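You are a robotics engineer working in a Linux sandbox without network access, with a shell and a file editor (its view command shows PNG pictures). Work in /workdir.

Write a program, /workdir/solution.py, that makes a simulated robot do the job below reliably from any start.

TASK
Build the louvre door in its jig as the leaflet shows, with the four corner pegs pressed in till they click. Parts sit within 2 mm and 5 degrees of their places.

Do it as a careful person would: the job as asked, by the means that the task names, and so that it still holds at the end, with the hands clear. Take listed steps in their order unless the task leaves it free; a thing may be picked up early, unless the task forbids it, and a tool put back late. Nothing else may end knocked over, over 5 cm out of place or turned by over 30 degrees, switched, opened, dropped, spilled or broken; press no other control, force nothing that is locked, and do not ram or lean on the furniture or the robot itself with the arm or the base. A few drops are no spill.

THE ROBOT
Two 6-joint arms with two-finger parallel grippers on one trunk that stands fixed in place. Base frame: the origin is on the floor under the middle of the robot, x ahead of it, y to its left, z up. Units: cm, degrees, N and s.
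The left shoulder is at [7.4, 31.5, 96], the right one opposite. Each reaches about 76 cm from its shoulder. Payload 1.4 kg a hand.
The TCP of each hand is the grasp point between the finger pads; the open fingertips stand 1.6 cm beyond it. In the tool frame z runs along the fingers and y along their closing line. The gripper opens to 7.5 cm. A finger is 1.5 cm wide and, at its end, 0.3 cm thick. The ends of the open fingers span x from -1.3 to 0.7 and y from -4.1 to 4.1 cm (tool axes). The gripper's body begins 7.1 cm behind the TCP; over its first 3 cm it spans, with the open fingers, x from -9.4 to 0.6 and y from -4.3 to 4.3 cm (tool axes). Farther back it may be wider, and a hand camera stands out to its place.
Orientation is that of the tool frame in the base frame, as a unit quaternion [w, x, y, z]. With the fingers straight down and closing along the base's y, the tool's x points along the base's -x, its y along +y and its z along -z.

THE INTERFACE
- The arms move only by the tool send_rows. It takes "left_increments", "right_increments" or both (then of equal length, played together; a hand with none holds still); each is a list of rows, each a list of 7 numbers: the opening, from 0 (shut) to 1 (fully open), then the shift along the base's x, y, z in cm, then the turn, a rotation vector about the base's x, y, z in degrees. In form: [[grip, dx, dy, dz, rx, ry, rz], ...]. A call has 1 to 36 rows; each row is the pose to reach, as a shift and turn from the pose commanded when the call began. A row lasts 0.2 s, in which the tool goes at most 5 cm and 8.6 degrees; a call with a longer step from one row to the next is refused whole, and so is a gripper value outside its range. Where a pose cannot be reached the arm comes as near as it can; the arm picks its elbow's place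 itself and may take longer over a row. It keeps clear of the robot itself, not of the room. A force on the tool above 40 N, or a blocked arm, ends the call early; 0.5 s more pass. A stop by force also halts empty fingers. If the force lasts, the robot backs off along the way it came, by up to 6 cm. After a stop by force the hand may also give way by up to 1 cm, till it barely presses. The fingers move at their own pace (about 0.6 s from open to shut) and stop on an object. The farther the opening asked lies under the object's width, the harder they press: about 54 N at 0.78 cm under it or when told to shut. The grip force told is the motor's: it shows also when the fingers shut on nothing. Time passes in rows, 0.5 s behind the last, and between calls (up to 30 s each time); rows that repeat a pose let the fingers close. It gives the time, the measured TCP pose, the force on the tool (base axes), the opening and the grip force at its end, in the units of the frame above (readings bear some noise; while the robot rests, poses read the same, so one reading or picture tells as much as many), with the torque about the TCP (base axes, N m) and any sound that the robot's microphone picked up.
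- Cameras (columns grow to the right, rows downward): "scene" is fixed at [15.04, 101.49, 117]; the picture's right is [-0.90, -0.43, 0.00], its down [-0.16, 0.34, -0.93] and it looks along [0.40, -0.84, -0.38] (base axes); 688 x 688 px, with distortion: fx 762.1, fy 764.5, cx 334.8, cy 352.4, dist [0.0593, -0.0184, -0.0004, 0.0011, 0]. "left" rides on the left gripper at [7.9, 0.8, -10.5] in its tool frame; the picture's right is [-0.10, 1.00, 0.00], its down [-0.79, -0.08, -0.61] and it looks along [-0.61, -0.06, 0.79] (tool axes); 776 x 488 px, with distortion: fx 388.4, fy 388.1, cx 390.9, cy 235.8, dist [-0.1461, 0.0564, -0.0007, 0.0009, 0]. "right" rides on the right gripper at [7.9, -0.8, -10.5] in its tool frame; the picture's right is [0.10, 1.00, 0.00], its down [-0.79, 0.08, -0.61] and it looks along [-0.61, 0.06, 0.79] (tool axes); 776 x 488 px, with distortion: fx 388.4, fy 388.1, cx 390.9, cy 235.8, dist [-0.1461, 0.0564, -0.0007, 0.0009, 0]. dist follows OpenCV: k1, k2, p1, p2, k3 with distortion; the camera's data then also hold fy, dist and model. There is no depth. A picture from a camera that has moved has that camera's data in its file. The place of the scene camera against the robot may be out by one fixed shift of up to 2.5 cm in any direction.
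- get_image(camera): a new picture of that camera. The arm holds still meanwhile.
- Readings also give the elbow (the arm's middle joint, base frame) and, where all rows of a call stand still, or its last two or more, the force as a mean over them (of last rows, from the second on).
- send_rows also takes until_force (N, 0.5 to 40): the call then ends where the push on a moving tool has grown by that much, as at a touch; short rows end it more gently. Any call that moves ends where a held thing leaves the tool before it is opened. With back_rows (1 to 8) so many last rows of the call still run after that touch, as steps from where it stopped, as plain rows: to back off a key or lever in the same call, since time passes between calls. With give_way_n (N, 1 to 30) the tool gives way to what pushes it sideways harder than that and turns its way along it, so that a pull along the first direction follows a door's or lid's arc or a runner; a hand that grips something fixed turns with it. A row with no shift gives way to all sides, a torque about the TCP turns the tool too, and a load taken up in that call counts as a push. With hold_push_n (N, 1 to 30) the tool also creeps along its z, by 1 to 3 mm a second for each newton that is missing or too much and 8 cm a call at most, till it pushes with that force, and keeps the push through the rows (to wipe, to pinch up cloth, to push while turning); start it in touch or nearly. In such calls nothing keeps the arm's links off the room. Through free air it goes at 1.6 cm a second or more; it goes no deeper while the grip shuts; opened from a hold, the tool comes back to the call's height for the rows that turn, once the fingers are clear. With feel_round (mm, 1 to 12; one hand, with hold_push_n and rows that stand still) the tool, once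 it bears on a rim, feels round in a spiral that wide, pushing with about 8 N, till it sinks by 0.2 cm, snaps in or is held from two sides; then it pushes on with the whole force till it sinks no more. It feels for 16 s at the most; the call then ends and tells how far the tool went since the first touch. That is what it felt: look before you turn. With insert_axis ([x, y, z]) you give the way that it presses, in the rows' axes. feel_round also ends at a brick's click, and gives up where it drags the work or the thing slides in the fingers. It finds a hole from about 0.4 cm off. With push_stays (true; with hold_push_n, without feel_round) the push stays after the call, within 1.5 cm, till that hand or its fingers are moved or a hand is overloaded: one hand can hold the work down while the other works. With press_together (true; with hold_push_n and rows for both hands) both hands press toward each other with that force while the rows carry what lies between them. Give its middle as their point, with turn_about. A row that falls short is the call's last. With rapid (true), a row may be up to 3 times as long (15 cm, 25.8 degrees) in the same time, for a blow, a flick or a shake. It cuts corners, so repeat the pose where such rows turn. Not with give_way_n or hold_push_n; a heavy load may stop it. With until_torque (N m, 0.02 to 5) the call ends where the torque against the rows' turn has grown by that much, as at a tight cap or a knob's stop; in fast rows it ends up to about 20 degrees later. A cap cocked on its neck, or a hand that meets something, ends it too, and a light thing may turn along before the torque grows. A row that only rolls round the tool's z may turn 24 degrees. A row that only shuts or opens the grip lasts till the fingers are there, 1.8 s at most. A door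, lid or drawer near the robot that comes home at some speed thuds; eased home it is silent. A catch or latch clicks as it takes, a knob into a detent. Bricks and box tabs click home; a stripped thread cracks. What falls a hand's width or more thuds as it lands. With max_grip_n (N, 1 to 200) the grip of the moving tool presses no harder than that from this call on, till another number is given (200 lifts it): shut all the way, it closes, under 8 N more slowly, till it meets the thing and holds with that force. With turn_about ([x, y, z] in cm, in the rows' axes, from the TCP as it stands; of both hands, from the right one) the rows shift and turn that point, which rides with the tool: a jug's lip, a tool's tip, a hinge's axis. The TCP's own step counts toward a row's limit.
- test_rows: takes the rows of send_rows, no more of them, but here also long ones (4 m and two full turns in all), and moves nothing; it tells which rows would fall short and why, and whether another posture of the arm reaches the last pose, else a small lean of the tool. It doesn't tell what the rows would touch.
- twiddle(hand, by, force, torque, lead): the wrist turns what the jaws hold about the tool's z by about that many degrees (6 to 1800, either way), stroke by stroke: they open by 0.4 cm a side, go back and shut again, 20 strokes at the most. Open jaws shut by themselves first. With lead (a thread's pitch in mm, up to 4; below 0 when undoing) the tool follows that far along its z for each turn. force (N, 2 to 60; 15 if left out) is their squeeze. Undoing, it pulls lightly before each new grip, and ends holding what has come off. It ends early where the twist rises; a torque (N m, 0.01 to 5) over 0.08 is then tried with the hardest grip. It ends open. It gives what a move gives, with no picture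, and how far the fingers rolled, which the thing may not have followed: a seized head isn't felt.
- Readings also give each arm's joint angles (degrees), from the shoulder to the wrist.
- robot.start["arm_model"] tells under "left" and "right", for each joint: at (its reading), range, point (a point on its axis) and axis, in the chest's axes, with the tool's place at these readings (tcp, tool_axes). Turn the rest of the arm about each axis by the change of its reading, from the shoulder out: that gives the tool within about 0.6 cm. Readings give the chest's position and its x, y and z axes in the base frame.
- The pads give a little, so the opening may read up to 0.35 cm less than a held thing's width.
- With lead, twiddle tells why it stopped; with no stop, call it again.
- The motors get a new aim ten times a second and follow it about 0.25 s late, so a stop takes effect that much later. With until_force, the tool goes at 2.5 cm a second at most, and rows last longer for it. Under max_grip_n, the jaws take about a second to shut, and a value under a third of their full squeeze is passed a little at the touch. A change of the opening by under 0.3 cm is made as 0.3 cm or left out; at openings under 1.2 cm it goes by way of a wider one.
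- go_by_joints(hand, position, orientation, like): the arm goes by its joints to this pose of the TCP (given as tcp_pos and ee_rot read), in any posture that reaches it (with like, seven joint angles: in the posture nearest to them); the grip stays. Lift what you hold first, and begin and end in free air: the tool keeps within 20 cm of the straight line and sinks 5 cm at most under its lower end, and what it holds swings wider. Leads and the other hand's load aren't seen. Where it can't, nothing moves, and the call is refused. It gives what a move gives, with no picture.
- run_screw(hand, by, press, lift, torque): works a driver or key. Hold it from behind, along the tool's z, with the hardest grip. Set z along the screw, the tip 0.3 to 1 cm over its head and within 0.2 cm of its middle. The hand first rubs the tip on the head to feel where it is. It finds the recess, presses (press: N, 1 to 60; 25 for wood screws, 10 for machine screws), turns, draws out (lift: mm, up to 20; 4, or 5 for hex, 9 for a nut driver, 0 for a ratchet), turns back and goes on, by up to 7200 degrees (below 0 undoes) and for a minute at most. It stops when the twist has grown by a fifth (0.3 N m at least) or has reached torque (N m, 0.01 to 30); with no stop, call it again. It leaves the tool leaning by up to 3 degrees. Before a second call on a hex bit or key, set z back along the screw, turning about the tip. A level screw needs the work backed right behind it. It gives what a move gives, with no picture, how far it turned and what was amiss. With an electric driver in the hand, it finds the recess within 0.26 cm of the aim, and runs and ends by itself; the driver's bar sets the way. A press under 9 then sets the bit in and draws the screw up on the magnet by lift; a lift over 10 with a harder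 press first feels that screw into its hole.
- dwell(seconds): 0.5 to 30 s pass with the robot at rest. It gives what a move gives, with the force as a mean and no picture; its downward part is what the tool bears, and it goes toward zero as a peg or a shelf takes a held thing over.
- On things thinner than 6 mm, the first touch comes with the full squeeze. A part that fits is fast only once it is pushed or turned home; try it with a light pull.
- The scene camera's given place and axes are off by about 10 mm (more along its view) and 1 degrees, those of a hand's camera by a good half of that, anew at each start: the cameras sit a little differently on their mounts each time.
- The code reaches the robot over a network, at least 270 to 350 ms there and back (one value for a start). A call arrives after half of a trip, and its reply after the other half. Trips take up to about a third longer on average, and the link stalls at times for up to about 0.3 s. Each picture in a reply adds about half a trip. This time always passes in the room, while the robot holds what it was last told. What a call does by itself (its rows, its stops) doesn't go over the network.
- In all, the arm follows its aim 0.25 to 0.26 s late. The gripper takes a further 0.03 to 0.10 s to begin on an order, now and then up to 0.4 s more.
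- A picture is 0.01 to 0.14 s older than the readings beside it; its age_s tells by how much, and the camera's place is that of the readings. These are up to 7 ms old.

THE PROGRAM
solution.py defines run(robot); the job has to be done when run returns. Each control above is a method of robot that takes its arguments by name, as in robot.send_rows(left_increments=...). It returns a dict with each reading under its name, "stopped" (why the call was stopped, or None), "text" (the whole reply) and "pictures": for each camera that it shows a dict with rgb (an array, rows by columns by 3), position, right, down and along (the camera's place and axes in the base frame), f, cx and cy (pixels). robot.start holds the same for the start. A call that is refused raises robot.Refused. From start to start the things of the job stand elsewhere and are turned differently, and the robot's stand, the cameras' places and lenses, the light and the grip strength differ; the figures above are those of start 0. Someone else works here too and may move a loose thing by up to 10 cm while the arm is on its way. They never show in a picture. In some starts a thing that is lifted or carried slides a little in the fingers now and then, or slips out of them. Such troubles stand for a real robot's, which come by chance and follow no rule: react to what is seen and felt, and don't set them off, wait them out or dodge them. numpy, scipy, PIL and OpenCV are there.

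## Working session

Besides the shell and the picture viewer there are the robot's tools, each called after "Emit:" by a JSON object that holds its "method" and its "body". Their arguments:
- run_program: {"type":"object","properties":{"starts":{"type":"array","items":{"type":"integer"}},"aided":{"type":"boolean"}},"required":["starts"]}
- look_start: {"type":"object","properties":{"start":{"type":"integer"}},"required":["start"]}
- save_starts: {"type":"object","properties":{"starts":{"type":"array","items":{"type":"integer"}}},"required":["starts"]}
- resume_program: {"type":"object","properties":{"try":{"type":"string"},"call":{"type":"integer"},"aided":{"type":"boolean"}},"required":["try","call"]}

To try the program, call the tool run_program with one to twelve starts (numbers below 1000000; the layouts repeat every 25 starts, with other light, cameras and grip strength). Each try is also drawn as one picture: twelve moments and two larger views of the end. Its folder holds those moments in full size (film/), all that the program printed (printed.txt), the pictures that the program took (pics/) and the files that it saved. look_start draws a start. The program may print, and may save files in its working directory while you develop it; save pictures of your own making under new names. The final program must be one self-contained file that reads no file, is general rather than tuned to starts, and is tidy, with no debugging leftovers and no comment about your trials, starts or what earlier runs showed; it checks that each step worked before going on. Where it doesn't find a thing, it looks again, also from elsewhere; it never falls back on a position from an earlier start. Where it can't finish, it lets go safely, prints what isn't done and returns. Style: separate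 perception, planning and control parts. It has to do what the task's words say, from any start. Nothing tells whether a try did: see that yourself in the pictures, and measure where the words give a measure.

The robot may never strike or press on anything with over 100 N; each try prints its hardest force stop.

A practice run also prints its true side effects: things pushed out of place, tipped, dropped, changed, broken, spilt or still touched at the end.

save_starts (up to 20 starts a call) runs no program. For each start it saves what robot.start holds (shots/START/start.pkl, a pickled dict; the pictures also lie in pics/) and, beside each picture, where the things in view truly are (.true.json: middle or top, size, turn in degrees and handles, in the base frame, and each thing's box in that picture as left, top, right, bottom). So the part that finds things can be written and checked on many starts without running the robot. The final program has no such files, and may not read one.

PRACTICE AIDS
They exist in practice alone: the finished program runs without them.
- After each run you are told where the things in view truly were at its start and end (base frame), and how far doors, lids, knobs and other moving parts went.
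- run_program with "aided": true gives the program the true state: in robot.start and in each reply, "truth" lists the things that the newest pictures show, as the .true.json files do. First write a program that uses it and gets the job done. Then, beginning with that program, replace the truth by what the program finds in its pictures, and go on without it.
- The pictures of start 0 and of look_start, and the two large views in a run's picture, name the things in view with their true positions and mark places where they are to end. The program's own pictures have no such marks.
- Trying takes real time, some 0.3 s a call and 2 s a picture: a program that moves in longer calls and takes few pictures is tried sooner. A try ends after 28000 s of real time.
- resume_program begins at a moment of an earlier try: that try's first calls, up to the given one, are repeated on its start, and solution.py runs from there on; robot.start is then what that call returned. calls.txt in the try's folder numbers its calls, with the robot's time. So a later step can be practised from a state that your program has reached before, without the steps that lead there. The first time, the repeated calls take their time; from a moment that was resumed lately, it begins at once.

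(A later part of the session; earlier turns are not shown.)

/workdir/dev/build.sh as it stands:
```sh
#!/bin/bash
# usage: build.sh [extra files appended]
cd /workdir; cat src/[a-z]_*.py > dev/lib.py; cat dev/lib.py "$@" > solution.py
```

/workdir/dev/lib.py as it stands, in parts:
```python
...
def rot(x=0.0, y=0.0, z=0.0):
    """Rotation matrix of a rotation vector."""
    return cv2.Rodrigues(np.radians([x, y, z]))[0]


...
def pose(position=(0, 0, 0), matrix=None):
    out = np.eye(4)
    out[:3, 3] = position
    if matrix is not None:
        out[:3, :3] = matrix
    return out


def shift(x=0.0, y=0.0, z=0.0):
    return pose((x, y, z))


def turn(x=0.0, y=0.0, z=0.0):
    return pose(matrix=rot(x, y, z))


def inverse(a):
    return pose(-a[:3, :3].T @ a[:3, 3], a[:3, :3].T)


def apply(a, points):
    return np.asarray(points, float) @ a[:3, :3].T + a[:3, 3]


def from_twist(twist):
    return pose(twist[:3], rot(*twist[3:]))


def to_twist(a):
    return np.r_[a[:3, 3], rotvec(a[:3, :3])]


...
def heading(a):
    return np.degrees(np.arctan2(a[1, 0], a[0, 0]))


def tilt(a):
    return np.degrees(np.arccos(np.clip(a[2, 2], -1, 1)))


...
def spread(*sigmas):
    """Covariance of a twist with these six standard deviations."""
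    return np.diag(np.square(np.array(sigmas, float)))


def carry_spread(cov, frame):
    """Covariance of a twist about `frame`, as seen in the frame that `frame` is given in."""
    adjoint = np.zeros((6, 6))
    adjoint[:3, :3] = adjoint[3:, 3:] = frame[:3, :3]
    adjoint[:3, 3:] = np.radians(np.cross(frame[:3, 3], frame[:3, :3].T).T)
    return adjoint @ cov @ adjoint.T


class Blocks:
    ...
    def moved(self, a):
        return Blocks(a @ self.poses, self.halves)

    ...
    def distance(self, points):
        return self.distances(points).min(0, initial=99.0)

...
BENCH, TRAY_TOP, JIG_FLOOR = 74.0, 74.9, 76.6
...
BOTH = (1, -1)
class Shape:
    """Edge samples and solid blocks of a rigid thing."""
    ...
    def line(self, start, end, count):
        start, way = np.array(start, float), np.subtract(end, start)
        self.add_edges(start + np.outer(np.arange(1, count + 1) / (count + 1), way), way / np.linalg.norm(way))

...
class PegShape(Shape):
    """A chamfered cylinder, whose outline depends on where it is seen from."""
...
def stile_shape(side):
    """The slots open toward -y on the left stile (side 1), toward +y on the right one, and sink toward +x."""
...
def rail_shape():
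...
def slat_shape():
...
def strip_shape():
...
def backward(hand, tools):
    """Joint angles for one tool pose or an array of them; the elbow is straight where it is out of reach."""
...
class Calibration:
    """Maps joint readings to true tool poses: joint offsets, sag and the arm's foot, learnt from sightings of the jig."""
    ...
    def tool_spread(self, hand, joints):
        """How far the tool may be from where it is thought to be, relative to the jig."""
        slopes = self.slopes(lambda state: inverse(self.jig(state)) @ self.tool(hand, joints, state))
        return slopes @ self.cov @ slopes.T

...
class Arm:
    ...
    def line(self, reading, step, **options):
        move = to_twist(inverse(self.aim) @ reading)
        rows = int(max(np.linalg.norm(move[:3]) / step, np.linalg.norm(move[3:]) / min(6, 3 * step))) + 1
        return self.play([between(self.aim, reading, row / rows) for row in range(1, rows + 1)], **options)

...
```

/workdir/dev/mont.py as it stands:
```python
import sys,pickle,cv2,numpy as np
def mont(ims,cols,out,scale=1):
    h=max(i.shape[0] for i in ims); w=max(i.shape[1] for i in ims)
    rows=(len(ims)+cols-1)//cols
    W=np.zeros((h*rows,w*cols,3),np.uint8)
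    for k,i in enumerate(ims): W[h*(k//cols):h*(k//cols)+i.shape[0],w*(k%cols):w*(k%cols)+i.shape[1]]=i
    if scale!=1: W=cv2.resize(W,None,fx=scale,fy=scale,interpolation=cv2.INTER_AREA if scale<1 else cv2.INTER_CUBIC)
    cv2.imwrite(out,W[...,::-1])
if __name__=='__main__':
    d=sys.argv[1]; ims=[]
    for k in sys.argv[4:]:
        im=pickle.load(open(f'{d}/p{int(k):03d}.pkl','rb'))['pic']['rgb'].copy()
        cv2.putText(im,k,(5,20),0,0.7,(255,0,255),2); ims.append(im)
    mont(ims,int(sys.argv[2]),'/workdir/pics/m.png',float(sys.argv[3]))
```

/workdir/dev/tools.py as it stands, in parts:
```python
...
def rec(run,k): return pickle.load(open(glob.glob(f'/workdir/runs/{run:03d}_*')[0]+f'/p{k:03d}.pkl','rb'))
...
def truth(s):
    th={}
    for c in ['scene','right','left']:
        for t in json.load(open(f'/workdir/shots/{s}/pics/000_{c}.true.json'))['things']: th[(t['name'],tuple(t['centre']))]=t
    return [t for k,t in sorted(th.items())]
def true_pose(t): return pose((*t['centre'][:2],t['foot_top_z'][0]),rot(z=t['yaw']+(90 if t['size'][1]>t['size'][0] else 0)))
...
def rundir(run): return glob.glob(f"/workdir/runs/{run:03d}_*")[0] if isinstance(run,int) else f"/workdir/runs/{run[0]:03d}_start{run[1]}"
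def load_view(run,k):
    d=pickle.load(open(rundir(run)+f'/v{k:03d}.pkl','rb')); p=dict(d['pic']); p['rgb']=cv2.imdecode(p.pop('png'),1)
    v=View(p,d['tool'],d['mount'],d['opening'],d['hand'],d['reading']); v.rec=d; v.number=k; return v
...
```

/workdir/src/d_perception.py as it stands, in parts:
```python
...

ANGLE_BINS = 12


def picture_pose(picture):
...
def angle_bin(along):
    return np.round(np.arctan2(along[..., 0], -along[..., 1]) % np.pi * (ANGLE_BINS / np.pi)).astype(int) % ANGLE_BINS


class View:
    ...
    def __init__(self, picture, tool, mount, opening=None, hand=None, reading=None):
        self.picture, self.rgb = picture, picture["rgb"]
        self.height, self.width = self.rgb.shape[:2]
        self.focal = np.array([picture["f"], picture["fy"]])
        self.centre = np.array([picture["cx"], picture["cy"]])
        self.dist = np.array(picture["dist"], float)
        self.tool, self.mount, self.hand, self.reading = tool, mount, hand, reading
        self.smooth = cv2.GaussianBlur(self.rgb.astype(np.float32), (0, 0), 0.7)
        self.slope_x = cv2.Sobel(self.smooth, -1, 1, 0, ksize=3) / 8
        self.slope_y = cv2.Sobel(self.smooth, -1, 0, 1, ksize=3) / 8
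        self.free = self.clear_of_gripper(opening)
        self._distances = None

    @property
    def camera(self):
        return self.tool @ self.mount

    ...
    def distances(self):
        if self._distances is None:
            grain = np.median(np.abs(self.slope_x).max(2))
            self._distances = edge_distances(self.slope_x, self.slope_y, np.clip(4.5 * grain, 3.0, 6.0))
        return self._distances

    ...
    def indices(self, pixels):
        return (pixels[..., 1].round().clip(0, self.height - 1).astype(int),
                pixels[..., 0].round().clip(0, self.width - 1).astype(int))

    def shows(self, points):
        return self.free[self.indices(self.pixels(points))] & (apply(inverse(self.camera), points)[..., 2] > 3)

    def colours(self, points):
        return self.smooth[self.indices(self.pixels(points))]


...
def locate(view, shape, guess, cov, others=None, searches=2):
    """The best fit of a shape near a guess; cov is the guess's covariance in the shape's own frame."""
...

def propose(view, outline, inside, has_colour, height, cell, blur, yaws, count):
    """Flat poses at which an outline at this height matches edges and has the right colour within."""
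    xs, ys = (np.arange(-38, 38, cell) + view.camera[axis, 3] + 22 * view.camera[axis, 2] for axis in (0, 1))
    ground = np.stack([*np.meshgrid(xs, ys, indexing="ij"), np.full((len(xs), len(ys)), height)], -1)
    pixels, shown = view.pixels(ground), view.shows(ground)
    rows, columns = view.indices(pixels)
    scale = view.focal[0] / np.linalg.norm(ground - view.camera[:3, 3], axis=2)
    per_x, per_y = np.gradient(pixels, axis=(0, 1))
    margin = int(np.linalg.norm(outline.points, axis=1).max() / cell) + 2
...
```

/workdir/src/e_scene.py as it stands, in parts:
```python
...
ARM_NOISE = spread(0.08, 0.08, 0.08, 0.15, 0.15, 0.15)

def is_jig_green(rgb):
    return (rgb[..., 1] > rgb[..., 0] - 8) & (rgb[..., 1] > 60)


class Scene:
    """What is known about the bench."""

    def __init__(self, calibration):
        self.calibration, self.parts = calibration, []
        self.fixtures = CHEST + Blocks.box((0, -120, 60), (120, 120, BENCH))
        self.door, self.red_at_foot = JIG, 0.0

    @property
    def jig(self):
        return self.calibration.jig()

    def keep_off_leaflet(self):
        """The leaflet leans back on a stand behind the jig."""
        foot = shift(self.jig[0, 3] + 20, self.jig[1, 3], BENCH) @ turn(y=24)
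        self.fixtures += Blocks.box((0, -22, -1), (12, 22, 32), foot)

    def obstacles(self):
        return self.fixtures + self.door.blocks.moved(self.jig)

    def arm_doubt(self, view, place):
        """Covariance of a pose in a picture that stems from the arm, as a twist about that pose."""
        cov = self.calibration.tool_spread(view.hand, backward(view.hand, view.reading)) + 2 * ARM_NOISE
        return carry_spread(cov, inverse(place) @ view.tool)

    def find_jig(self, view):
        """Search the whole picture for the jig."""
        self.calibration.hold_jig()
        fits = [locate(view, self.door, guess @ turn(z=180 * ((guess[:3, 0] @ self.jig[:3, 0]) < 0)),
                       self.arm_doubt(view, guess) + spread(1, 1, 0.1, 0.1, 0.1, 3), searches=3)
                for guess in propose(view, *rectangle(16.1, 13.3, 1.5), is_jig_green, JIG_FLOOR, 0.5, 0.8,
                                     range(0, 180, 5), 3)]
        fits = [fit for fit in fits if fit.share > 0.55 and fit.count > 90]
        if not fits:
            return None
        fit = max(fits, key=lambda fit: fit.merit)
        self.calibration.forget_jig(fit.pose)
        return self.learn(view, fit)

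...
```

View /tmp/a.png

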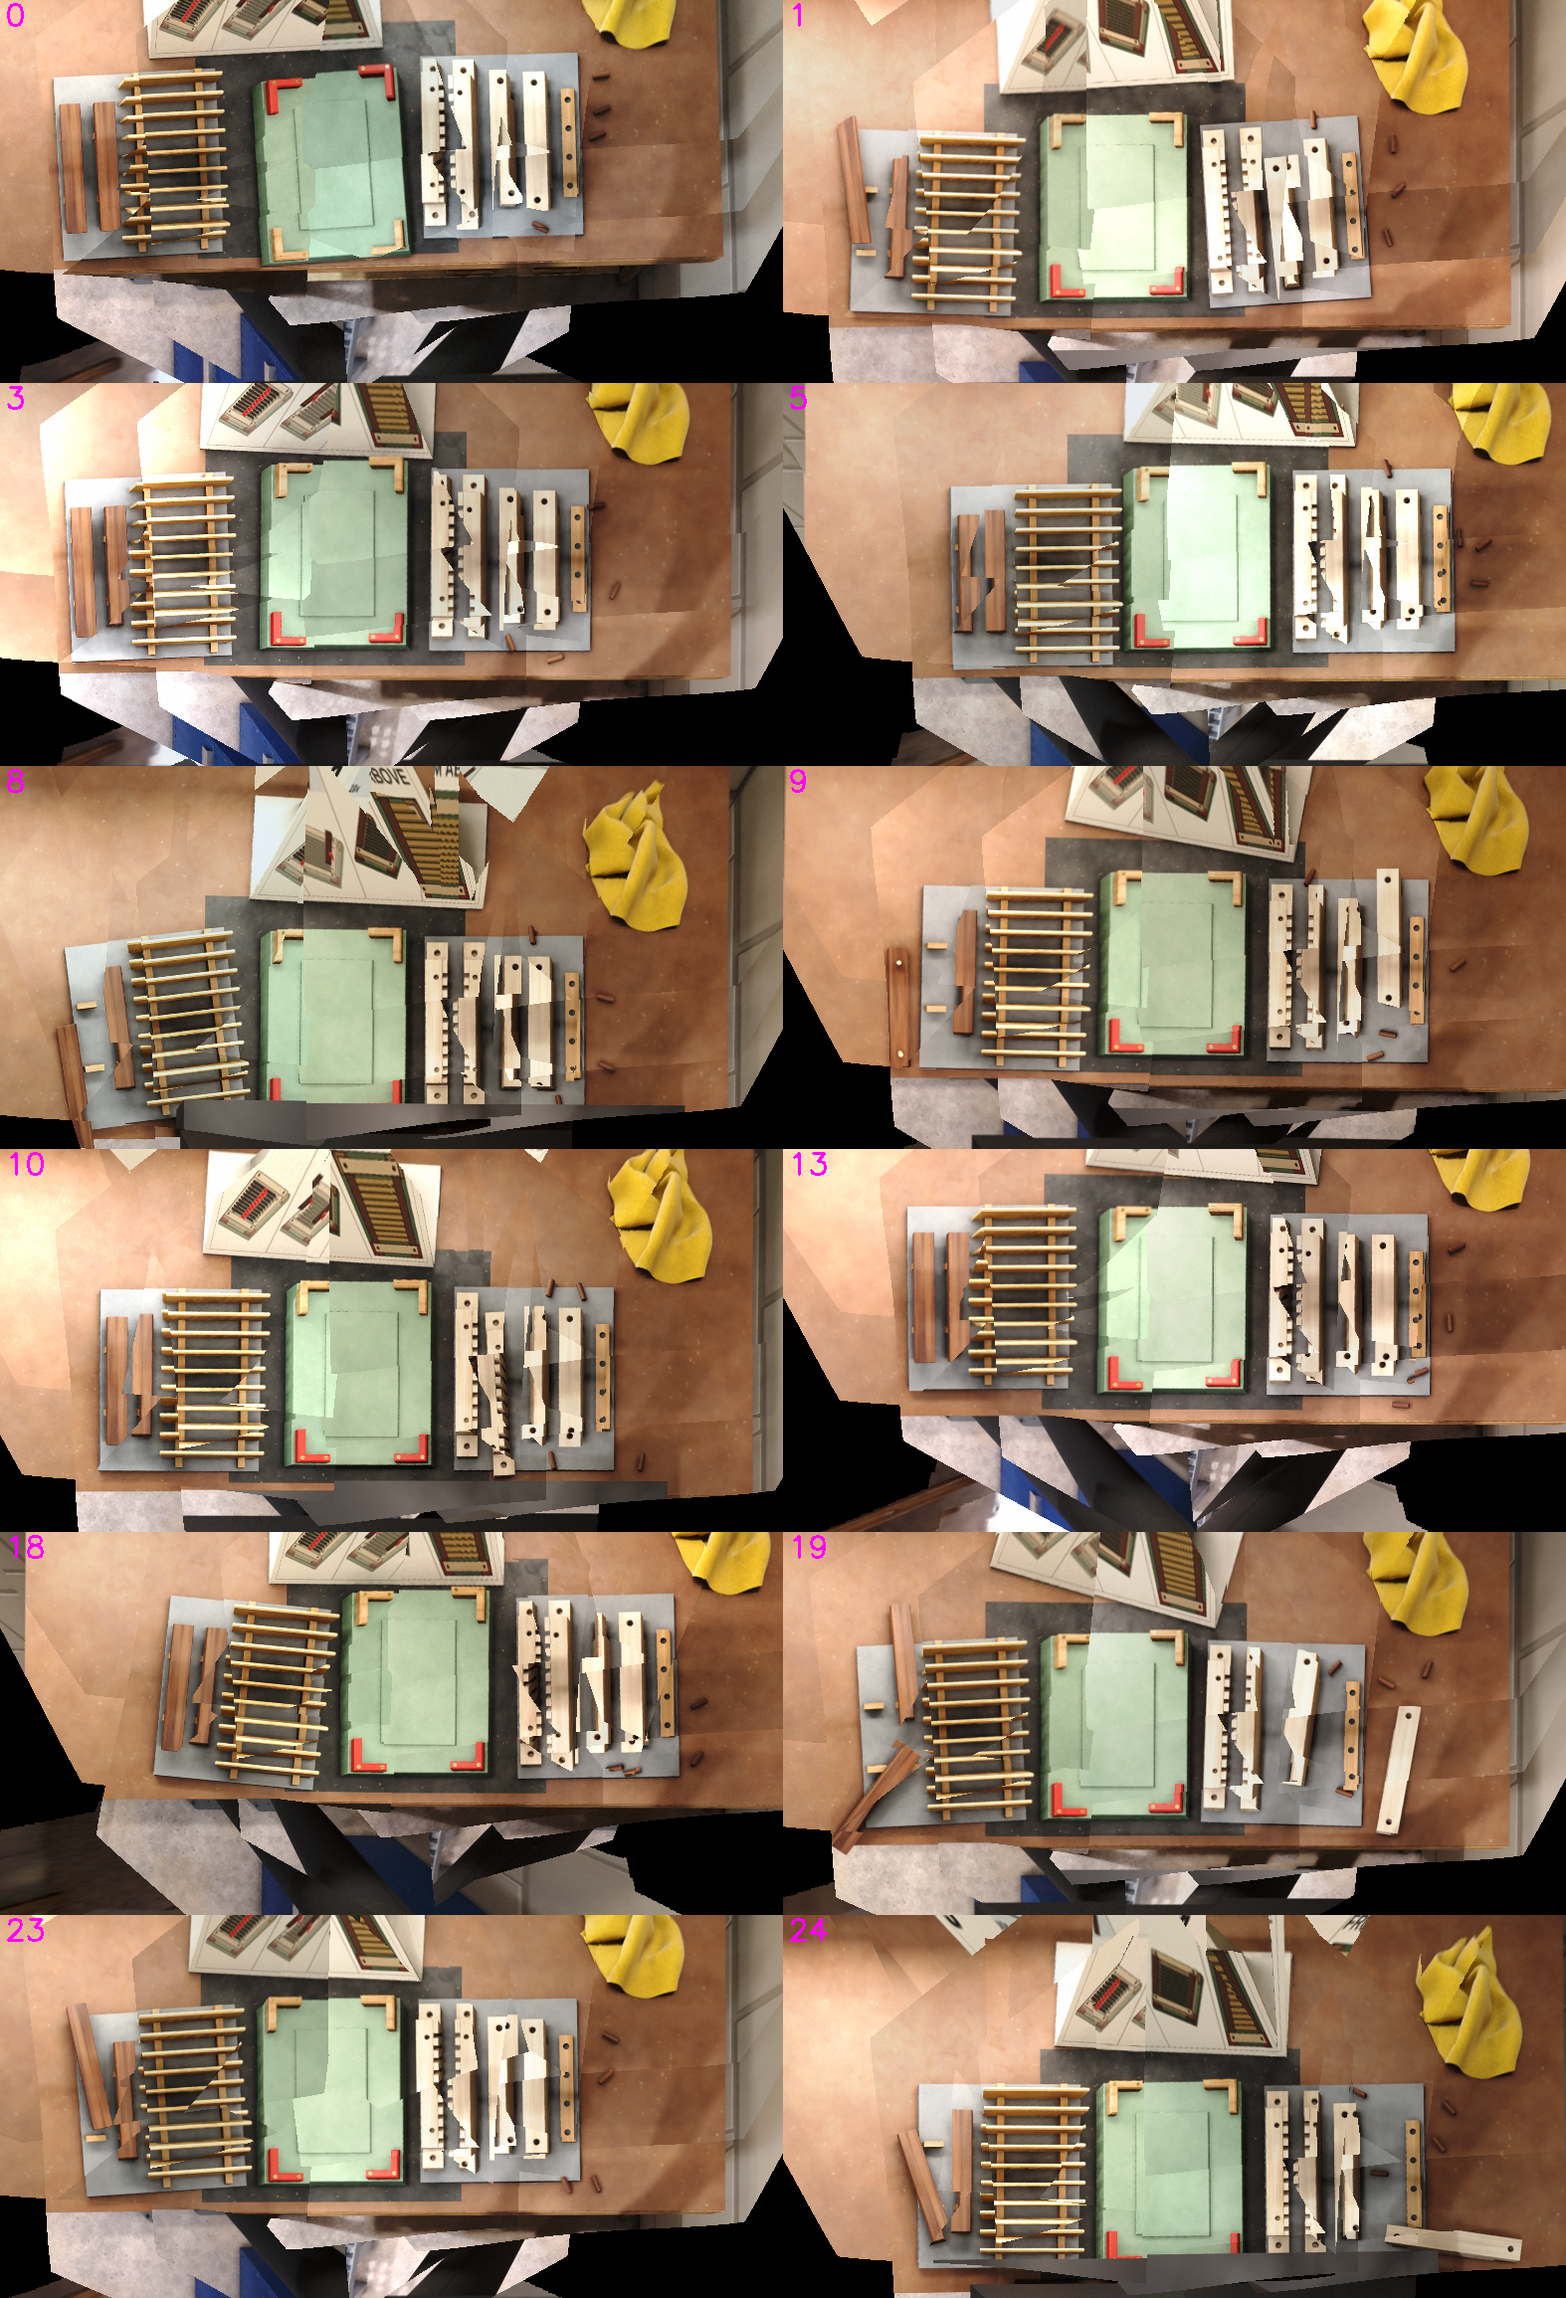

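```bash
cd /workdir && python3 - <<'EOF'
import re
p='src/d_perception.py'; s=open(p).read()
i=s.index('def propose(')
s=s[:i]+'''def propose(views, half_sizes, has_colour, height, count):
    """Flat poses at which a rectangle at this height matches the pictures' edges and has the right colour within."""
    length, width = half_sizes
    cell = 0.5 if width > 5 else 0.25 if length > 5 else 0.15
    middles = np.array([view.camera[:2, 3] + 22 * view.camera[:2, 2] for view in views])
    low, high = np.maximum(middles.min(0) - 36, BENCH_AREA[0]), np.minimum(middles.max(0) + 36, BENCH_AREA[1])
    ground = np.stack([*np.meshgrid(*map(np.arange, low, high, (cell, cell)), [height], indexing="ij")], -1)[:, :, 0]
    layers, weights = np.zeros((ANGLE_BINS + 1, *ground.shape[:2]), np.float32), 0.0
    for view in views:
        pixels, away = view.pixels(ground), np.linalg.norm(ground - view.camera[:3, 3], axis=2)
        weight = view.shows(ground) * ((view.camera[2, 3] - height) / away) ** 2
        rows, columns = view.indices(pixels)
        per_x, per_y = np.gradient(pixels, axis=(0, 1))
        for k, angle in enumerate(np.arange(ANGLE_BINS) * np.pi / ANGLE_BINS):
            gap = view.distances[angle_bin(per_x * np.cos(angle) + per_y * np.sin(angle)), rows, columns]
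            layers[k] += weight * (1 / (1 + (gap * away / view.focal[0] / (1.4 * cell)) ** 2) - 0.4)
        layers[-1] += weight * np.where(has_colour(view.smooth[rows, columns]), 0.2, -1.0)
        weights = weights + weight
    margin = int(np.hypot(length, width) / cell) + 2
    layers = np.pad((layers / np.maximum(weights, 0.3)).astype(np.float32), ((0, 0), (margin,) * 2, (margin,) * 2))
    outline, inside = rectangle(length, width, 3 * cell)
    best, best_yaw = np.zeros(ground.shape[:2], np.float32), np.zeros(ground.shape[:2])
    for yaw in np.arange(0, 180, 100 * cell / length):
        along = outline.tangents @ rot(z=yaw).T
        bins = np.round(np.arctan2(along[:, 1], along[:, 0]) * ANGLE_BINS / np.pi).astype(int) % ANGLE_BINS
        places = np.round(np.vstack([outline.points, inside]) @ rot(z=yaw).T / cell).astype(int) + margin
        score = np.zeros_like(best)
        for k, (x, y, _) in zip(np.r_[bins, [-1] * len(inside)], places):
            score += layers[k, x:x + len(best), y:y + best.shape[1]]
        best_yaw[score > best] = yaw
        np.maximum(best, score, out=best)
    best /= 0.6 * len(outline.points) + 0.2 * len(inside)
    found = []
    while len(found) < count and best.max() > 0.15:
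        peak = np.unravel_index(best.argmax(), best.shape)
        found.append(pose(ground[peak], rot(z=best_yaw[peak])))
        found[-1][3, 0] = SCORES.append(best.max()) or 0
        best[(np.abs(apply(inverse(found[-1]), ground)[..., :2]) < (length, max(width, 0.8))).all(2)] = 0
    return found


SCORES = []


def rectangle(length, width, spacing):
    """The outline of a rectangle with these half sizes, and some points within it."""
    outline = Shape()
    for e in BOTH:
        outline.line((-length, e * width, 0), (length, e * width, 0), max(7, int(1.3 * length / spacing)))
        outline.line((e * length, -width, 0), (e * length, width, 0), max(3, int(1.3 * width / spacing)))
    along = np.linspace(-0.85, 0.85, max(6, int(length / spacing)))
    return outline, np.c_[along * length, np.resize([0.45, -0.45], len(along)) * width, 0 * along]
'''
s=s.replace('ANGLE_BINS = 12\n','ANGLE_BINS = 12\nBENCH_AREA = (6, -78), (82, 82)\n')
open(p,'w').write(s)
p='src/e_scene.py'; s=open(p).read()
s=s.replace('''propose(view, *rectangle(16.1, 13.3, 1.5), is_jig_green, JIG_FLOOR, 0.5, 0.8,
                                     range(0, 180, 5), 3)]''','''propose([view], (16.1, 13.3), is_jig_green, JIG_FLOOR, 3)]''')
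open(p,'w').write(s)
EOF
dev/build.sh; cd dev; cat > t15.py <<'EOF'
from tools import *
# colour statistics of parts from truth
for s in [0,1,3,5,8,9,10,13,18,19,23,24]:
    n=len(glob.glob(rundir((9,s))+'/v*.pkl')); V=[load_view((9,s),k) for k in range(n-12,n)]
    off=V[0].rec['cal'][0][-3:]; T=truth(s); j=[t for t in T if 'jig' in t['name']][0]
    A=pose((*off[:2],0),rot(z=off[2]))@inverse(pose((*j['centre'][:2],0),rot(z=j['yaw']+90)))
    out={}
    for t in T:
        if 'jig' in t['name']: continue
        P=A@true_pose(t); pts=apply(P,[(x,0,0) for x in np.linspace(-6,6,7)]); pts[:,2]=t['foot_top_z'][1]
        for v in V:
            out.setdefault(t['name'][-5:],[]).extend(v.colours(pts[v.shows(pts)]))
    print(s,' '.join(f"{k}:{np.percentile(np.array(c)[:,0],[15,85]).astype(int)} g/r{np.percentile(np.array(c)[:,1]/np.array(c)[:,0],[15,85])} b/r{np.percentile(np.array(c)[:,2]/np.array(c)[:,0],[15,85])}" for k,c in out.items() if k!='stile'))
EOF
python3 t15.py
```

```text
0 strip:[155 205] g/r[0.67 0.77] b/r[0.44 0.63]  rail:[241 254] g/r[0.95 1.  ] b/r[0.84 0.96]  slat:[213 251] g/r[0.83 0.96] b/r[0.56 0.8 ]
1 strip:[178 218] g/r[0.69 0.75] b/r[0.5  0.61]  rail:[241 254] g/r[0.93 1.  ] b/r[0.82 1.  ]  slat:[164 254] g/r[0.86 0.98] b/r[0.66 0.88]
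3 strip:[191 235] g/r[0.71 0.81] b/r[0.52 0.68]  rail:[214 249] g/r[0.93 1.01] b/r[0.81 0.96]  slat:[147 254] g/r[0.89 1.  ] b/r[0.7  0.95]
5 strip:[163 199] g/r[0.72 0.77] b/r[0.52 0.61]  rail:[251 254] g/r[0.99 1.  ] b/r[0.9 1. ]  slat:[197 235] g/r[0.92 1.  ] b/r[0.71 0.93]
8 strip:[142 174] g/r[0.65 0.77] b/r[0.42 0.6 ]  rail:[222 249] g/r[0.88 0.96] b/r[0.72 0.86]  slat:[143 231] g/r[0.89 1.  ] b/r[0.63 0.88]
9 strip:[162 184] g/r[0.64 0.71] b/r[0.41 0.52]  rail:[221 229] g/r[0.9  0.97] b/r[0.75 0.89]  slat:[172 254] g/r[0.8  0.95] b/r[0.51 0.78]
10 strip:[189 237] g/r[0.72 0.79] b/r[0.53 0.65]  rail:[229 254] g/r[0.89 0.95] b/r[0.74 0.85]  slat:[245 254] g/r[0.9 1. ] b/r[0.64 0.87]
13 strip:[184 232] g/r[0.68 0.77] b/r[0.49 0.63]  rail:[238 254] g/r[0.9 1. ] b/r[0.77 0.97]  slat:[225 254] g/r[0.85 1.  ] b/r[0.63 0.87]
18 strip:[167 207] g/r[0.7  0.78] b/r[0.48 0.62]  rail:[230 254] g/r[0.91 0.96] b/r[0.76 0.86]  slat:[130 254] g/r[0.85 0.99] b/r[0.59 0.82]
19 strip:[153 208] g/r[0.64 0.8 ] b/r[0.42 0.69]  rail:[233 246] g/r[0.93 0.98] b/r[0.82 0.92]  slat:[147 249] g/r[0.88 0.95] b/r[0.64 0.8 ]
23 strip:[150 193] g/r[0.66 0.78] b/r[0.46 0.64]  rail:[244 254] g/r[0.94 1.  ] b/r[0.84 0.95]  slat:[179 240] g/r[0.86 0.95] b/r[0.62 0.8 ]
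24 strip:[185 215] g/r[0.71 0.77] b/r[0.52 0.63]  rail:[214 236] g/r[0.91 0.95] b/r[0.77 0.84]  slat:[215 252] g/r[0.84 0.97] b/r[0.57 0.8 ]
```

```bash
cd /workdir && python3 - <<'EOF'
p='src/e_scene.py'; s=open(p).read()
s=s.replace('''def is_jig_green(rgb):
    return (rgb[..., 1] > rgb[..., 0] - 8) & (rgb[..., 1] > 60)

''','''def is_jig_green(rgb):
    return (rgb[..., 1] > rgb[..., 0] - 8) & (rgb[..., 1] > 60)


def is_pale_wood(rgb):
    return (rgb[..., 0] > 140) & (rgb[..., 1] > 0.78 * rgb[..., 0]) & (rgb[..., 2] < rgb[..., 0] + 3)


def is_brown_wood(rgb):
    return (rgb[..., 0] > 40) & (rgb[..., 1] < 0.86 * rgb[..., 0]) & (rgb[..., 2] > 0.25 * rgb[..., 0])


class Kind:
    """A sort of part: its shape, half sizes and colour, the turns that leave it as it is, and how askew it may lie."""

    def __init__(self, name, shape, size, has_colour, symmetries, askew):
        self.name, self.shape, self.size, self.has_colour = name, shape, np.array(size), has_colour
        self.symmetries, self.askew = [np.eye(4)] + symmetries, askew


LEFT_STILE = Kind("left stile", stile_shape(1), (14.5, 1.8, 1.4), is_pale_wood, [], (0.25, 2, 2))
RIGHT_STILE = Kind("right stile", stile_shape(-1), (14.5, 1.8, 1.4), is_pale_wood, [], (0.25, 2, 2))
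RAIL = Kind("rail", rail_shape(), (11.5, 1.8, 1.4), is_pale_wood, [turn(z=180)], (0.25, 2, 2))
PEG = Kind("peg", PegShape(), (1.5, 0.49, 0.49), is_brown_wood, [turn(z=180)], (0.35, 0.01, 7))
SLAT = Kind("slat", slat_shape(), (8.65, 0.31, 1.3), is_pale_wood, [turn(z=180), turn(y=180), turn(x=180)], (0.25, 3, 1))
STRIP = Kind("cover strip", strip_shape(), (10.8, 1.7, 0.95), is_brown_wood, [turn(z=180)], (0.5, 15, 3))


class Part:
    """A loose part: its pose in the base frame, how sure that is, and how well the pictures bore it out."""

    def __init__(self, kind, place, cov):
        self.kind, self.pose, self.cov = kind, place, cov
        self.hits = self.seen = self.looks = 0

    @property
    def blocks(self):
        return self.kind.shape.blocks.moved(self.pose)

    @property
    def share(self):
        return self.hits / max(self.seen, 1)

    @property
    def merit(self):
        return self.hits - 0.8 * (self.seen - self.hits)

    def overlaps(self, other):
        spine = apply(self.pose, np.outer(np.linspace(-0.8, 0.8, 9), (self.kind.size[0], 0, 0)))
        return np.mean(other.blocks.distance(spine) < 0.8 * self.kind.size[1:].min()) > 0.3

''')
s=s.replace('''        cov = self.calibration.tool_spread(view.hand, backward(view.hand, view.reading)) + 2 * ARM_NOISE
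        return carry_spread(cov, inverse(place) @ view.tool)
''','''        if view.doubt is None:
            view.doubt = self.calibration.tool_spread(view.hand, backward(view.hand, view.reading)) + 2 * ARM_NOISE
        return carry_spread(view.doubt, inverse(place) @ view.tool)

    def follow(self, part, views, others=None):
        """Correct a part's pose by each picture that shows it."""
        samples = apply(part.pose, np.outer(np.linspace(-1, 1, 9), (part.kind.size[0], 0, 0)))
        cover = [(view.shows(samples) / np.linalg.norm(samples - view.camera[:3, 3], axis=1)).mean() for view in views]
        for k in np.argsort(cover)[::-1][:4]:
            if cover[k] < 0.005:
                break
            total = part.cov + self.arm_doubt(views[k], part.pose)
            fit = locate(views[k], part.kind.shape, part.pose, total, others, searches=1)
            part.hits, part.seen = part.hits + fit.count, part.seen + len(fit.seen)
            if fit.share > 0.45 and fit.count > 12:
                gain = part.cov @ np.linalg.inv(total)
                part.pose = part.pose @ from_twist(gain @ to_twist(inverse(part.pose) @ fit.pose))
                part.cov, part.looks = part.cov - gain @ (total - fit.cov) @ gain.T, part.looks + 1
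        return part

    def candidates(self, views, kinds, roll, supports, count):
        """Parts of these like kinds, rolled about their length by this angle, that the pictures may show."""
        first = kinds[0]
        length, width, depth = first.size[[0, 2, 1]] if roll % 180 else first.size
        cov = spread(0.1 * length + 0.3, 0.3, first.askew[0], *first.askew[1:], 1 + 10 / length)
        for support in supports:
            for group in [[view] for view in views] if first is PEG else [views]:
                for top in propose(group, (min(length, 11.2), width), first.has_colour, support + 2 * depth, count):
                    tries = [self.follow(Part(kind, top @ shift(z=-depth) @ turn(z=yaw) @ turn(x=roll),
                                              carry_spread(cov, turn(x=-roll))), views)
                             for kind in kinds for yaw in ((0,) if kind.symmetries[1:] else (0, 180))]
                    yield max(tries, key=lambda part: part.merit)
''')
open(p,'w').write(s)
p='src/d_perception.py'; s=open(p).read()
s=s.replace("        self._distances = None\n","        self.doubt = self._distances = None\n",1)
open(p,'w').write(s)
EOF
dev/build.sh; cd dev; cat > t16.py <<'EOF'
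from tools import *
def setup(s,run=9):
    n=len(glob.glob(rundir((run,s))+'/v*.pkl')); V=[load_view((run,s),k) for k in range(n-12,n)]
    cal=Calibration(); cal.state,cal.cov=V[0].rec['cal']; sc=Scene(cal)
    off=cal.state[-3:]; T=truth(s); j=[t for t in T if 'jig' in t['name']][0]
    A=pose((*off[:2],0),rot(z=off[2]))@inverse(pose((*j['centre'][:2],0),rot(z=j['yaw']+90)))
    return sc,V,[(t['name'],apply(A,t['centre']),t['yaw']) for t in T]
def show(p,T):
    d=[np.linalg.norm(c-p.pose[:3,3]) for _,c,_ in T]; k=int(np.argmin(d))
    return f"{p.kind.name:12s}{p.pose[:3,3]} yaw {heading(p.pose):6.1f} tilt {tilt(p.pose):4.1f} share {p.share:.2f} hits {p.hits} m {p.merit:.0f} L{p.looks}"+(f"  <{T[k][0]} {p.pose[:3,3]-T[k][1]}>" if d[k]<3 else '')
if __name__=='__main__':
  what=sys.argv[1]
  for s in map(int,sys.argv[2:]):
    sc,V,T=setup(s); t=time.time(); L,R=V[:4],V[4:]
    C=list({'frame':lambda:sc.candidates(R,[RAIL,LEFT_STILE,RIGHT_STILE],0,(TRAY_TOP,BENCH),5),'slat':lambda:sc.candidates(L,[SLAT],0,(75.1,),13),
            'strip':lambda:sc.candidates(L,[STRIP],0,(75.1,74.1,73.1),3),'peg':lambda:sc.candidates(R,[PEG],0,(74.3,),4)}[what]())
    for p,x in zip(C,SCORES): p.score=x
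    SCORES.clear()
    print('==',s,round(time.time()-t,1)); keep=[]
    for p in sorted(C,key=lambda p:-p.merit):
        if not any(p.overlaps(q) for q in keep) and p.share>0.35: keep.append(p); print(f'{p.score:.2f}',show(p,T))
EOF
python3 t16.py frame 1 5 10 19 24
```

```text
== 1 9.2
0.58 left stile  [40.44 -4.61 76.06] yaw    3.7 tilt  0.6 share 0.93 hits 735 m 689 L4  <left slotted stile [-0.11 -0.19 -0.24]>
0.62 right stile [ 40.89 -11.08  76.22] yaw    3.9 tilt  0.3 share 0.96 hits 587 m 567 L4  <right slotted stile [-0.   -0.25 -0.08]>
0.68 rail        [ 41.73 -24.01  76.19] yaw    3.8 tilt  0.6 share 0.95 hits 405 m 388 L4  <lapped rail [-0.04 -0.29 -0.11]>
0.61 rail        [ 38.41 -17.21  76.01] yaw    5.7 tilt  0.1 share 0.95 hits 355 m 341 L4  <lapped rail [-0.11 -0.27 -0.29]>
0.33 rail        [ 14.75 -31.36  75.4 ] yaw   89.3 tilt  0.0 share 0.35 hits 19 m -9 L0
== 5 9.8
0.59 left stile  [ 47.33 -20.59  76.08] yaw    0.3 tilt  0.4 share 0.92 hits 746 m 692 L4  <left slotted stile [ 0.   -0.34 -0.22]>
0.63 right stile [ 47.43 -27.12  76.31] yaw    0.5 tilt  0.1 share 0.95 hits 578 m 554 L4  <right slotted stile [ 0.07 -0.47  0.01]>
0.68 rail        [ 47.48 -40.04  76.31] yaw    0.4 tilt  0.8 share 0.95 hits 386 m 368 L4  <lapped rail [ 0.05 -0.4   0.01]>
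0.61 rail        [ 47.42 -33.64  76.29] yaw    0.4 tilt  0.2 share 0.95 hits 376 m 362 L4  <lapped rail [ 0.02 -0.4  -0.01]>
0.47 rail        [47.33 12.65 76.44] yaw    0.4 tilt  0.5 share 0.39 hits 77 m -20 L1
== 10 9.9
0.61 right stile [ 34.72 -16.12  76.05] yaw -177.0 tilt  0.1 share 0.91 hits 741 m 682 L4  <right slotted stile [ 0.01 -0.16 -0.25]>
0.67 left stile  [ 38.11 -10.4   76.07] yaw   -0.3 tilt  0.4 share 0.91 hits 686 m 630 L4  <left slotted stile [ 0.08 -0.12 -0.23]>
0.78 rail        [ 37.98 -29.93  76.12] yaw   -0.2 tilt  0.4 share 0.97 hits 386 m 376 L4  <lapped rail [ 0.04 -0.25 -0.18]>
0.78 rail        [ 38.02 -23.53  76.11] yaw   -0.2 tilt  0.2 share 0.97 hits 383 m 374 L4  <lapped rail [ 0.04 -0.25 -0.19]>
0.32 rail        [31.31 24.75 76.44] yaw   -0.6 tilt  1.0 share 0.46 hits 76 m 4 L1
0.34 rail        [25.59  8.1  75.46] yaw   89.7 tilt  1.0 share 0.45 hits 119 m 1 L2
== 19 10.7
0.63 left stile  [43.5  -4.45 76.3 ] yaw   -1.8 tilt  0.7 share 0.92 hits 727 m 675 L4  <left slotted stile [ 0.01 -0.17 -0.  ]>
0.72 right stile [ 43.25 -10.88  76.3 ] yaw   -1.6 tilt  0.2 share 0.95 hits 596 m 570 L4  <right slotted stile [-0.03 -0.2   0.  ]>
0.73 rail        [ 45.14 -20.34  76.27] yaw  172.1 tilt  0.5 share 0.95 hits 417 m 398 L4  <lapped rail [-0.01 -0.26 -0.03]>
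0.68 rail        [ 35.8  -36.84  75.52] yaw  170.0 tilt  0.9 share 0.95 hits 316 m 302 L4  <lapped rail [-0.12 -0.18  0.12]>
0.37 rail        [66.25  8.49 75.4 ] yaw   71.4 tilt  0.0 share 0.39 hits 183 m -50 L0
== 24 9.9
0.64 left stile  [ 32.01 -15.52  76.04] yaw    0.6 tilt  0.4 share 0.89 hits 751 m 675 L4  <left slotted stile [-0.08 -0.14 -0.26]>
0.69 right stile [ 32.13 -22.04  76.11] yaw    0.8 tilt  0.2 share 0.95 hits 613 m 587 L4  <right slotted stile [-0.02 -0.25 -0.19]>
0.71 rail        [ 32.21 -28.61  76.04] yaw    0.6 tilt  0.5 share 0.93 hits 437 m 411 L4  <lapped rail [-0.   -0.23 -0.26]>
0.83 rail        [ 19.82 -47.06  76.07] yaw   82.5 tilt  2.5 share 0.94 hits 212 m 201 L3
0.60 rail        [19.3   3.43 75.32] yaw   90.7 tilt  4.1 share 0.48 hits 123 m 18 L3
```

```bash
cd /workdir/dev; python3 t16.py strip 1 8 9 19 23 24 | cut -c1-140 & python3 t16.py slat 1 8 13 | cut -c1-130 > /tmp/o2; wait; cat /tmp/o2
```

```text
== 1 2.1
0.71 cover strip [39.66 54.11 75.86] yaw  178.3 tilt  0.5 share 0.77 hits 170 m 130 L3  <cover strip [ 0.02  0.53 -0.14]>
0.67 cover strip [40.44 53.74 73.88] yaw  178.3 tilt 18.5 share 0.72 hits 161 m 110 L3  <cover strip [ 0.81  0.16 -2.12]>
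0.57 cover strip [36.24 42.17 74.19] yaw   88.2 tilt  3.8 share 0.72 hits 140 m 97 L3  <louvre slat [ 1.54  0.32 -2.21]>
0.51 cover strip [36.26 41.47 76.54] yaw   87.9 tilt  7.1 share 0.71 hits 140 m 95 L3  <louvre slat [-1.54 -0.3   0.14]>
0.52 cover strip [39.27 41.49 76.28] yaw   87.9 tilt  4.8 share 0.65 hits 146 m 83 L3  <louvre slat [ 1.47 -0.28 -0.12]>
0.57 cover strip [46.24 61.93 74.61] yaw    6.4 tilt  9.5 share 0.62 hits 157 m 79 L3  <cover strip [-0.55  0.52 -1.09]>
0.54 cover strip [42.58 41.13 76.81] yaw   88.4 tilt  9.5 share 0.57 hits 148 m 60 L4  <louvre slat [-1.32 -0.36  0.41]>
== 8 2.0
0.87 cover strip [31.34 53.2  75.9 ] yaw    7.3 tilt  1.2 share 0.94 hits 219 m 208 L3  <cover strip [-0.27  0.35 -0.1 ]>
0.52 cover strip [37.03 39.95 73.55] yaw   97.3 tilt 12.2 share 0.76 hits 200 m 149 L4
0.76 cover strip [32.06 53.62 74.3 ] yaw    6.7 tilt 23.2 share 0.75 hits 177 m 129 L3  <cover strip [ 0.45  0.76 -1.7 ]>
0.67 cover strip [21.9  61.57 73.48] yaw    8.4 tilt 11.9 share 0.84 hits 152 m 128 L2  <cover strip [-0.38  0.53 -1.42]>
0.49 cover strip [42.19 43.47 75.91] yaw   97.4 tilt 19.0 share 0.73 hits 154 m 108 L4  <louvre slat [-1.63  1.12 -0.49]>
0.57 cover strip [22.06 61.35 75.43] yaw    8.1 tilt 10.3 share 0.76 hits 120 m 90 L2  <cover strip [-0.22  0.31  0.53]>
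== 9 2.2
0.65 cover strip [36.02 53.64 74.21] yaw    1.1 tilt  4.1 share 0.91 hits 191 m 176 L3  <cover strip [ 0.08  0.   -0.79]>
0.80 cover strip [41.49 41.63 75.88] yaw  178.9 tilt  0.4 share 0.88 hits 188 m 167 L3  <cover strip [ 0.22  0.27 -0.12]>
0.52 cover strip [47.94 28.83 75.  ] yaw   89.4 tilt  2.7 share 0.71 hits 179 m 121 L4  <louvre slat [-0.85 -0.52 -1.4 ]>
0.78 cover strip [42.11 42.04 74.33] yaw  178.7 tilt 26.3 share 0.62 hits 142 m 72 L3  <cover strip [ 0.85  0.68 -1.67]>
0.73 cover strip [35.27 52.63 76.37] yaw   -0.3 tilt  3.0 share 0.63 hits 122 m 64 L3  <cover strip [-0.66 -1.    1.37]>
== 19 1.9
0.76 cover strip [55.43 53.3  75.4 ] yaw    3.5 tilt  4.3 share 0.81 hits 184 m 150 L3  <cover strip [-0.3   0.41 -0.2 ]>
0.68 cover strip [31.81 58.65 75.68] yaw  144.4 tilt  3.9 share 0.91 hits 145 m 134 L2  <cover strip [-0.34  0.4   0.08]>
0.55 cover strip [50.21 40.35 76.64] yaw   93.0 tilt  7.4 share 0.71 hits 155 m 104 L3  <louvre slat [-1.39 -0.46  0.24]>
0.51 cover strip [34.41 38.72 75.47] yaw   92.7 tilt 21.3 share 0.69 hits 147 m 95 L3  <louvre slat [ 1.41 -1.13 -0.93]>
0.78 cover strip [55.79 53.01 74.33] yaw    4.2 tilt 18.9 share 0.64 hits 144 m 78 L3  <cover strip [ 0.06  0.11 -1.27]>
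0.58 cover strip [24.5  49.18 74.33] yaw   93.0 tilt 28.8 share 0.58 hits 102 m 44 L3
== 23 1.9
0.73 cover strip [52.35 58.78 75.54] yaw   12.2 tilt  9.2 share 0.88 hits 243 m 217 L3  <cover strip [-0.02  0.21 -0.46]>
0.79 cover strip [45.65 52.33 75.5 ] yaw    3.9 tilt  0.3 share 0.81 hits 176 m 144 L3  <cover strip [-0.16  0.39 -0.5 ]>
0.70 cover strip [46.34 52.14 74.26] yaw    3.8 tilt 16.2 share 0.76 hits 164 m 122 L3  <cover strip [ 0.54  0.2  -1.74]>
0.43 cover strip [40.3  40.6  75.87] yaw   93.7 tilt  5.0 share 0.78 hits 154 m 119 L3  <louvre slat [ 1.43  1.1  -0.53]>
0.62 cover strip [27.31 48.6  74.43] yaw   94.1 tilt 28.0 share 0.57 hits 102 m 41 L3
== 24 1.9
0.84 cover strip [32.28 42.18 75.84] yaw    0.1 tilt  0.6 share 0.88 hits 177 m 157 L3  <cover strip [ 0.1   0.46 -0.16]>
0.79 cover strip [29.59 49.39 75.79] yaw   17.1 tilt  4.8 share 0.82 hits 189 m 156 L3  <cover strip [-0.02  0.4  -0.01]>
0.78 cover strip [32.08 42.5  74.62] yaw    0.1 tilt 18.3 share 0.85 hits 176 m 150 L3  <cover strip [-0.1   0.78 -1.38]>
0.65 cover strip [39.33 29.48 73.63] yaw   88.7 tilt  4.7 share 0.76 hits 188 m 142 L4  <louvre slat [-0.65 -0.31 -2.77]>
0.62 cover strip [38.93 29.84 75.47] yaw   89.6 tilt  3.3 share 0.85 hits 163 m 140 L3  <louvre slat [-1.05  0.05 -0.93]>
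0.59 cover strip [45.81 28.55 75.48] yaw   89.4 tilt  1.8 share 0.72 hits 155 m 107 L4  <louvre slat [-0.37 -1.3  -0.92]>
0.71 cover strip [30.04 49.5  74.77] yaw   17.2 tilt 12.8 share 0.68 hits 157 m 99 L3  <cover strip [ 0.43  0.51 -1.03]>
== 1 2.2
0.73 slat        [50.08 41.76 76.45] yaw   87.7 tilt  0.8 share 0.78 hits 226 m 175 L4  <louvre slat [-0.02  0.43  0.05]>
0.62 slat        [40.8  42.05 76.47] yaw   88.1 tilt  0.1 share 0.71 hits 217 m 147 L4  <louvre slat [-0.    0.37  0.07]>
0.71 slat        [43.88 41.97 76.45] yaw   88.0 tilt  0.4 share 0.69 hits 225 m 146 L4  <louvre slat [-0.02  0.48  0.05]>
0.70 slat        [25.26 42.52 76.38] yaw   88.3 tilt  0.3 share 0.71 hits 204 m 136 L3  <louvre slat [-0.14  0.42 -0.02]>
0.66 slat        [28.37 42.44 76.42] yaw   88.3 tilt  0.8 share 0.69 hits 203 m 129 L3  <louvre slat [-0.13  0.42  0.02]>
0.67 slat        [47.04 41.81 76.39] yaw   87.9 tilt  0.1 share 0.69 hits 194 m 123 L4  <louvre slat [ 0.04  0.4  -0.01]>
0.68 slat        [53.23 41.64 76.45] yaw   87.7 tilt  1.0 share 0.66 hits 193 m 113 L3
0.67 slat        [34.57 42.22 76.38] yaw   88.2 tilt  1.9 share 0.68 hits 173 m 107 L3  <louvre slat [-0.13  0.37 -0.02]>
0.67 slat        [37.79 42.16 76.48] yaw   88.0 tilt  6.2 share 0.63 hits 193 m 101 L4  <louvre slat [-0.01  0.4   0.08]>
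0.69 slat        [31.45 42.33 76.42] yaw   88.2 tilt  1.9 share 0.63 hits 181 m 96 L3  <louvre slat [-0.15  0.4   0.02]>
0.48 slat        [33.17 28.74 76.46] yaw -179.8 tilt  2.5 share 0.56 hits 141 m 52 L3
0.59 slat        [61.13 28.62 76.5 ] yaw   92.7 tilt  1.0 share 0.47 hits 138 m 12 L1
0.62 slat        [39.26 23.48 76.41] yaw   -0.1 tilt  1.3 share 0.42 hits 103 m -11 L1
== 8 1.9
0.68 slat        [37.42 41.9  76.58] yaw   96.8 tilt  0.2 share 0.82 hits 243 m 201 L4  <louvre slat [-0.29  0.3   0.18]>
0.65 slat        [22.03 39.95 76.48] yaw   97.1 tilt  0.4 share 0.79 hits 245 m 193 L3  <louvre slat [-0.26  0.21  0.08]>
0.67 slat        [31.27 41.09 76.49] yaw   96.9 tilt  0.7 share 0.78 hits 247 m 192 L4  <louvre slat [-0.23  0.24  0.09]>
0.64 slat        [34.36 41.48 76.57] yaw   97.0 tilt  0.5 share 0.81 hits 217 m 175 L3  <louvre slat [-0.25  0.25  0.17]>
0.66 slat        [18.97 39.54 76.43] yaw   97.2 tilt  0.4 share 0.74 hits 224 m 162 L3  <louvre slat [-0.22  0.27  0.03]>
0.72 slat        [43.64 42.65 76.53] yaw   96.6 tilt  0.4 share 0.84 hits 184 m 155 L3  <louvre slat [-0.17  0.3   0.13]>
0.70 slat        [28.21 40.71 76.47] yaw   97.0 tilt  1.0 share 0.72 hits 223 m 154 L4  <louvre slat [-0.29  0.22  0.07]>
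0.71 slat        [40.61 42.19 76.45] yaw   96.9 tilt  0.4 share 0.79 hits 181 m 143 L3  <louvre slat [-0.1   0.21  0.05]>
0.72 slat        [46.72 43.06 76.49] yaw   96.5 tilt  0.9 share 0.76 hits 170 m 127 L3  <louvre slat [2.91 0.71 0.09]>
0.60 slat        [60.87 26.55 76.48] yaw  150.7 tilt  2.1 share 0.51 hits 92 m 21 L1
0.67 slat        [34.11 22.73 76.36] yaw   -0.7 tilt  0.9 share 0.44 hits 102 m -1 L1
0.66 slat        [13.45 50.38 76.35] yaw   90.1 tilt  0.2 share 0.44 hits 64 m -2 L1
0.60 slat        [11.5  51.58 76.4 ] yaw   89.6 tilt  0.0 share 0.42 hits 59 m -6 L0
== 13 2.1
0.68 slat        [63.72 32.24 76.58] yaw   90.1 tilt  0.4 share 0.82 hits 206 m 169 L3  <louvre slat [0.01 0.2  0.18]>
0.73 slat        [54.38 32.15 76.58] yaw   90.5 tilt  0.7 share 0.71 hits 224 m 152 L4  <louvre slat [-0.03  0.24  0.18]>
0.64 slat        [51.28 32.08 76.58] yaw   90.6 tilt  0.7 share 0.75 hits 200 m 146 L3  <louvre slat [-0.03  0.15  0.18]>
0.67 slat        [38.93 32.   76.46] yaw   90.5 tilt  0.5 share 0.73 hits 207 m 145 L3  <louvre slat [0.02 0.19 0.06]>
0.70 slat        [48.23 32.07 76.5 ] yaw   90.4 tilt  1.1 share 0.71 hits 212 m 142 L4  <louvre slat [0.01 0.22 0.1 ]>
0.62 slat        [42.   32.03 76.45] yaw   90.5 tilt  0.7 share 0.74 hits 196 m 141 L3  <louvre slat [-0.01  0.24  0.05]>
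0.70 slat        [60.66 32.18 76.54] yaw   90.2 tilt  0.9 share 0.76 hits 185 m 137 L3  <louvre slat [0.04 0.22 0.14]>
0.70 slat        [57.51 32.16 76.55] yaw   90.3 tilt  0.4 share 0.71 hits 185 m 125 L4  <louvre slat [-0.01  0.17  0.15]>
0.74 slat        [66.87 32.26 76.55] yaw   89.8 tilt  0.9 share 0.65 hits 175 m 99 L3
0.64 slat        [45.11 32.05 76.45] yaw   90.3 tilt  2.2 share 0.60 hits 145 m 68 L3  <louvre slat [-0.    0.18  0.05]>
0.57 slat        [58.14 17.89 76.12] yaw   -0.4 tilt  3.2 share 0.55 hits 156 m 52 L3
0.49 slat        [73.7  12.91 76.34] yaw   82.6 tilt  1.2 share 0.48 hits 132 m 18 L2
0.70 slat        [52.75 12.79 76.4 ] yaw    0.0 tilt  0.0 share 0.43 hits 107 m -8 L0
```

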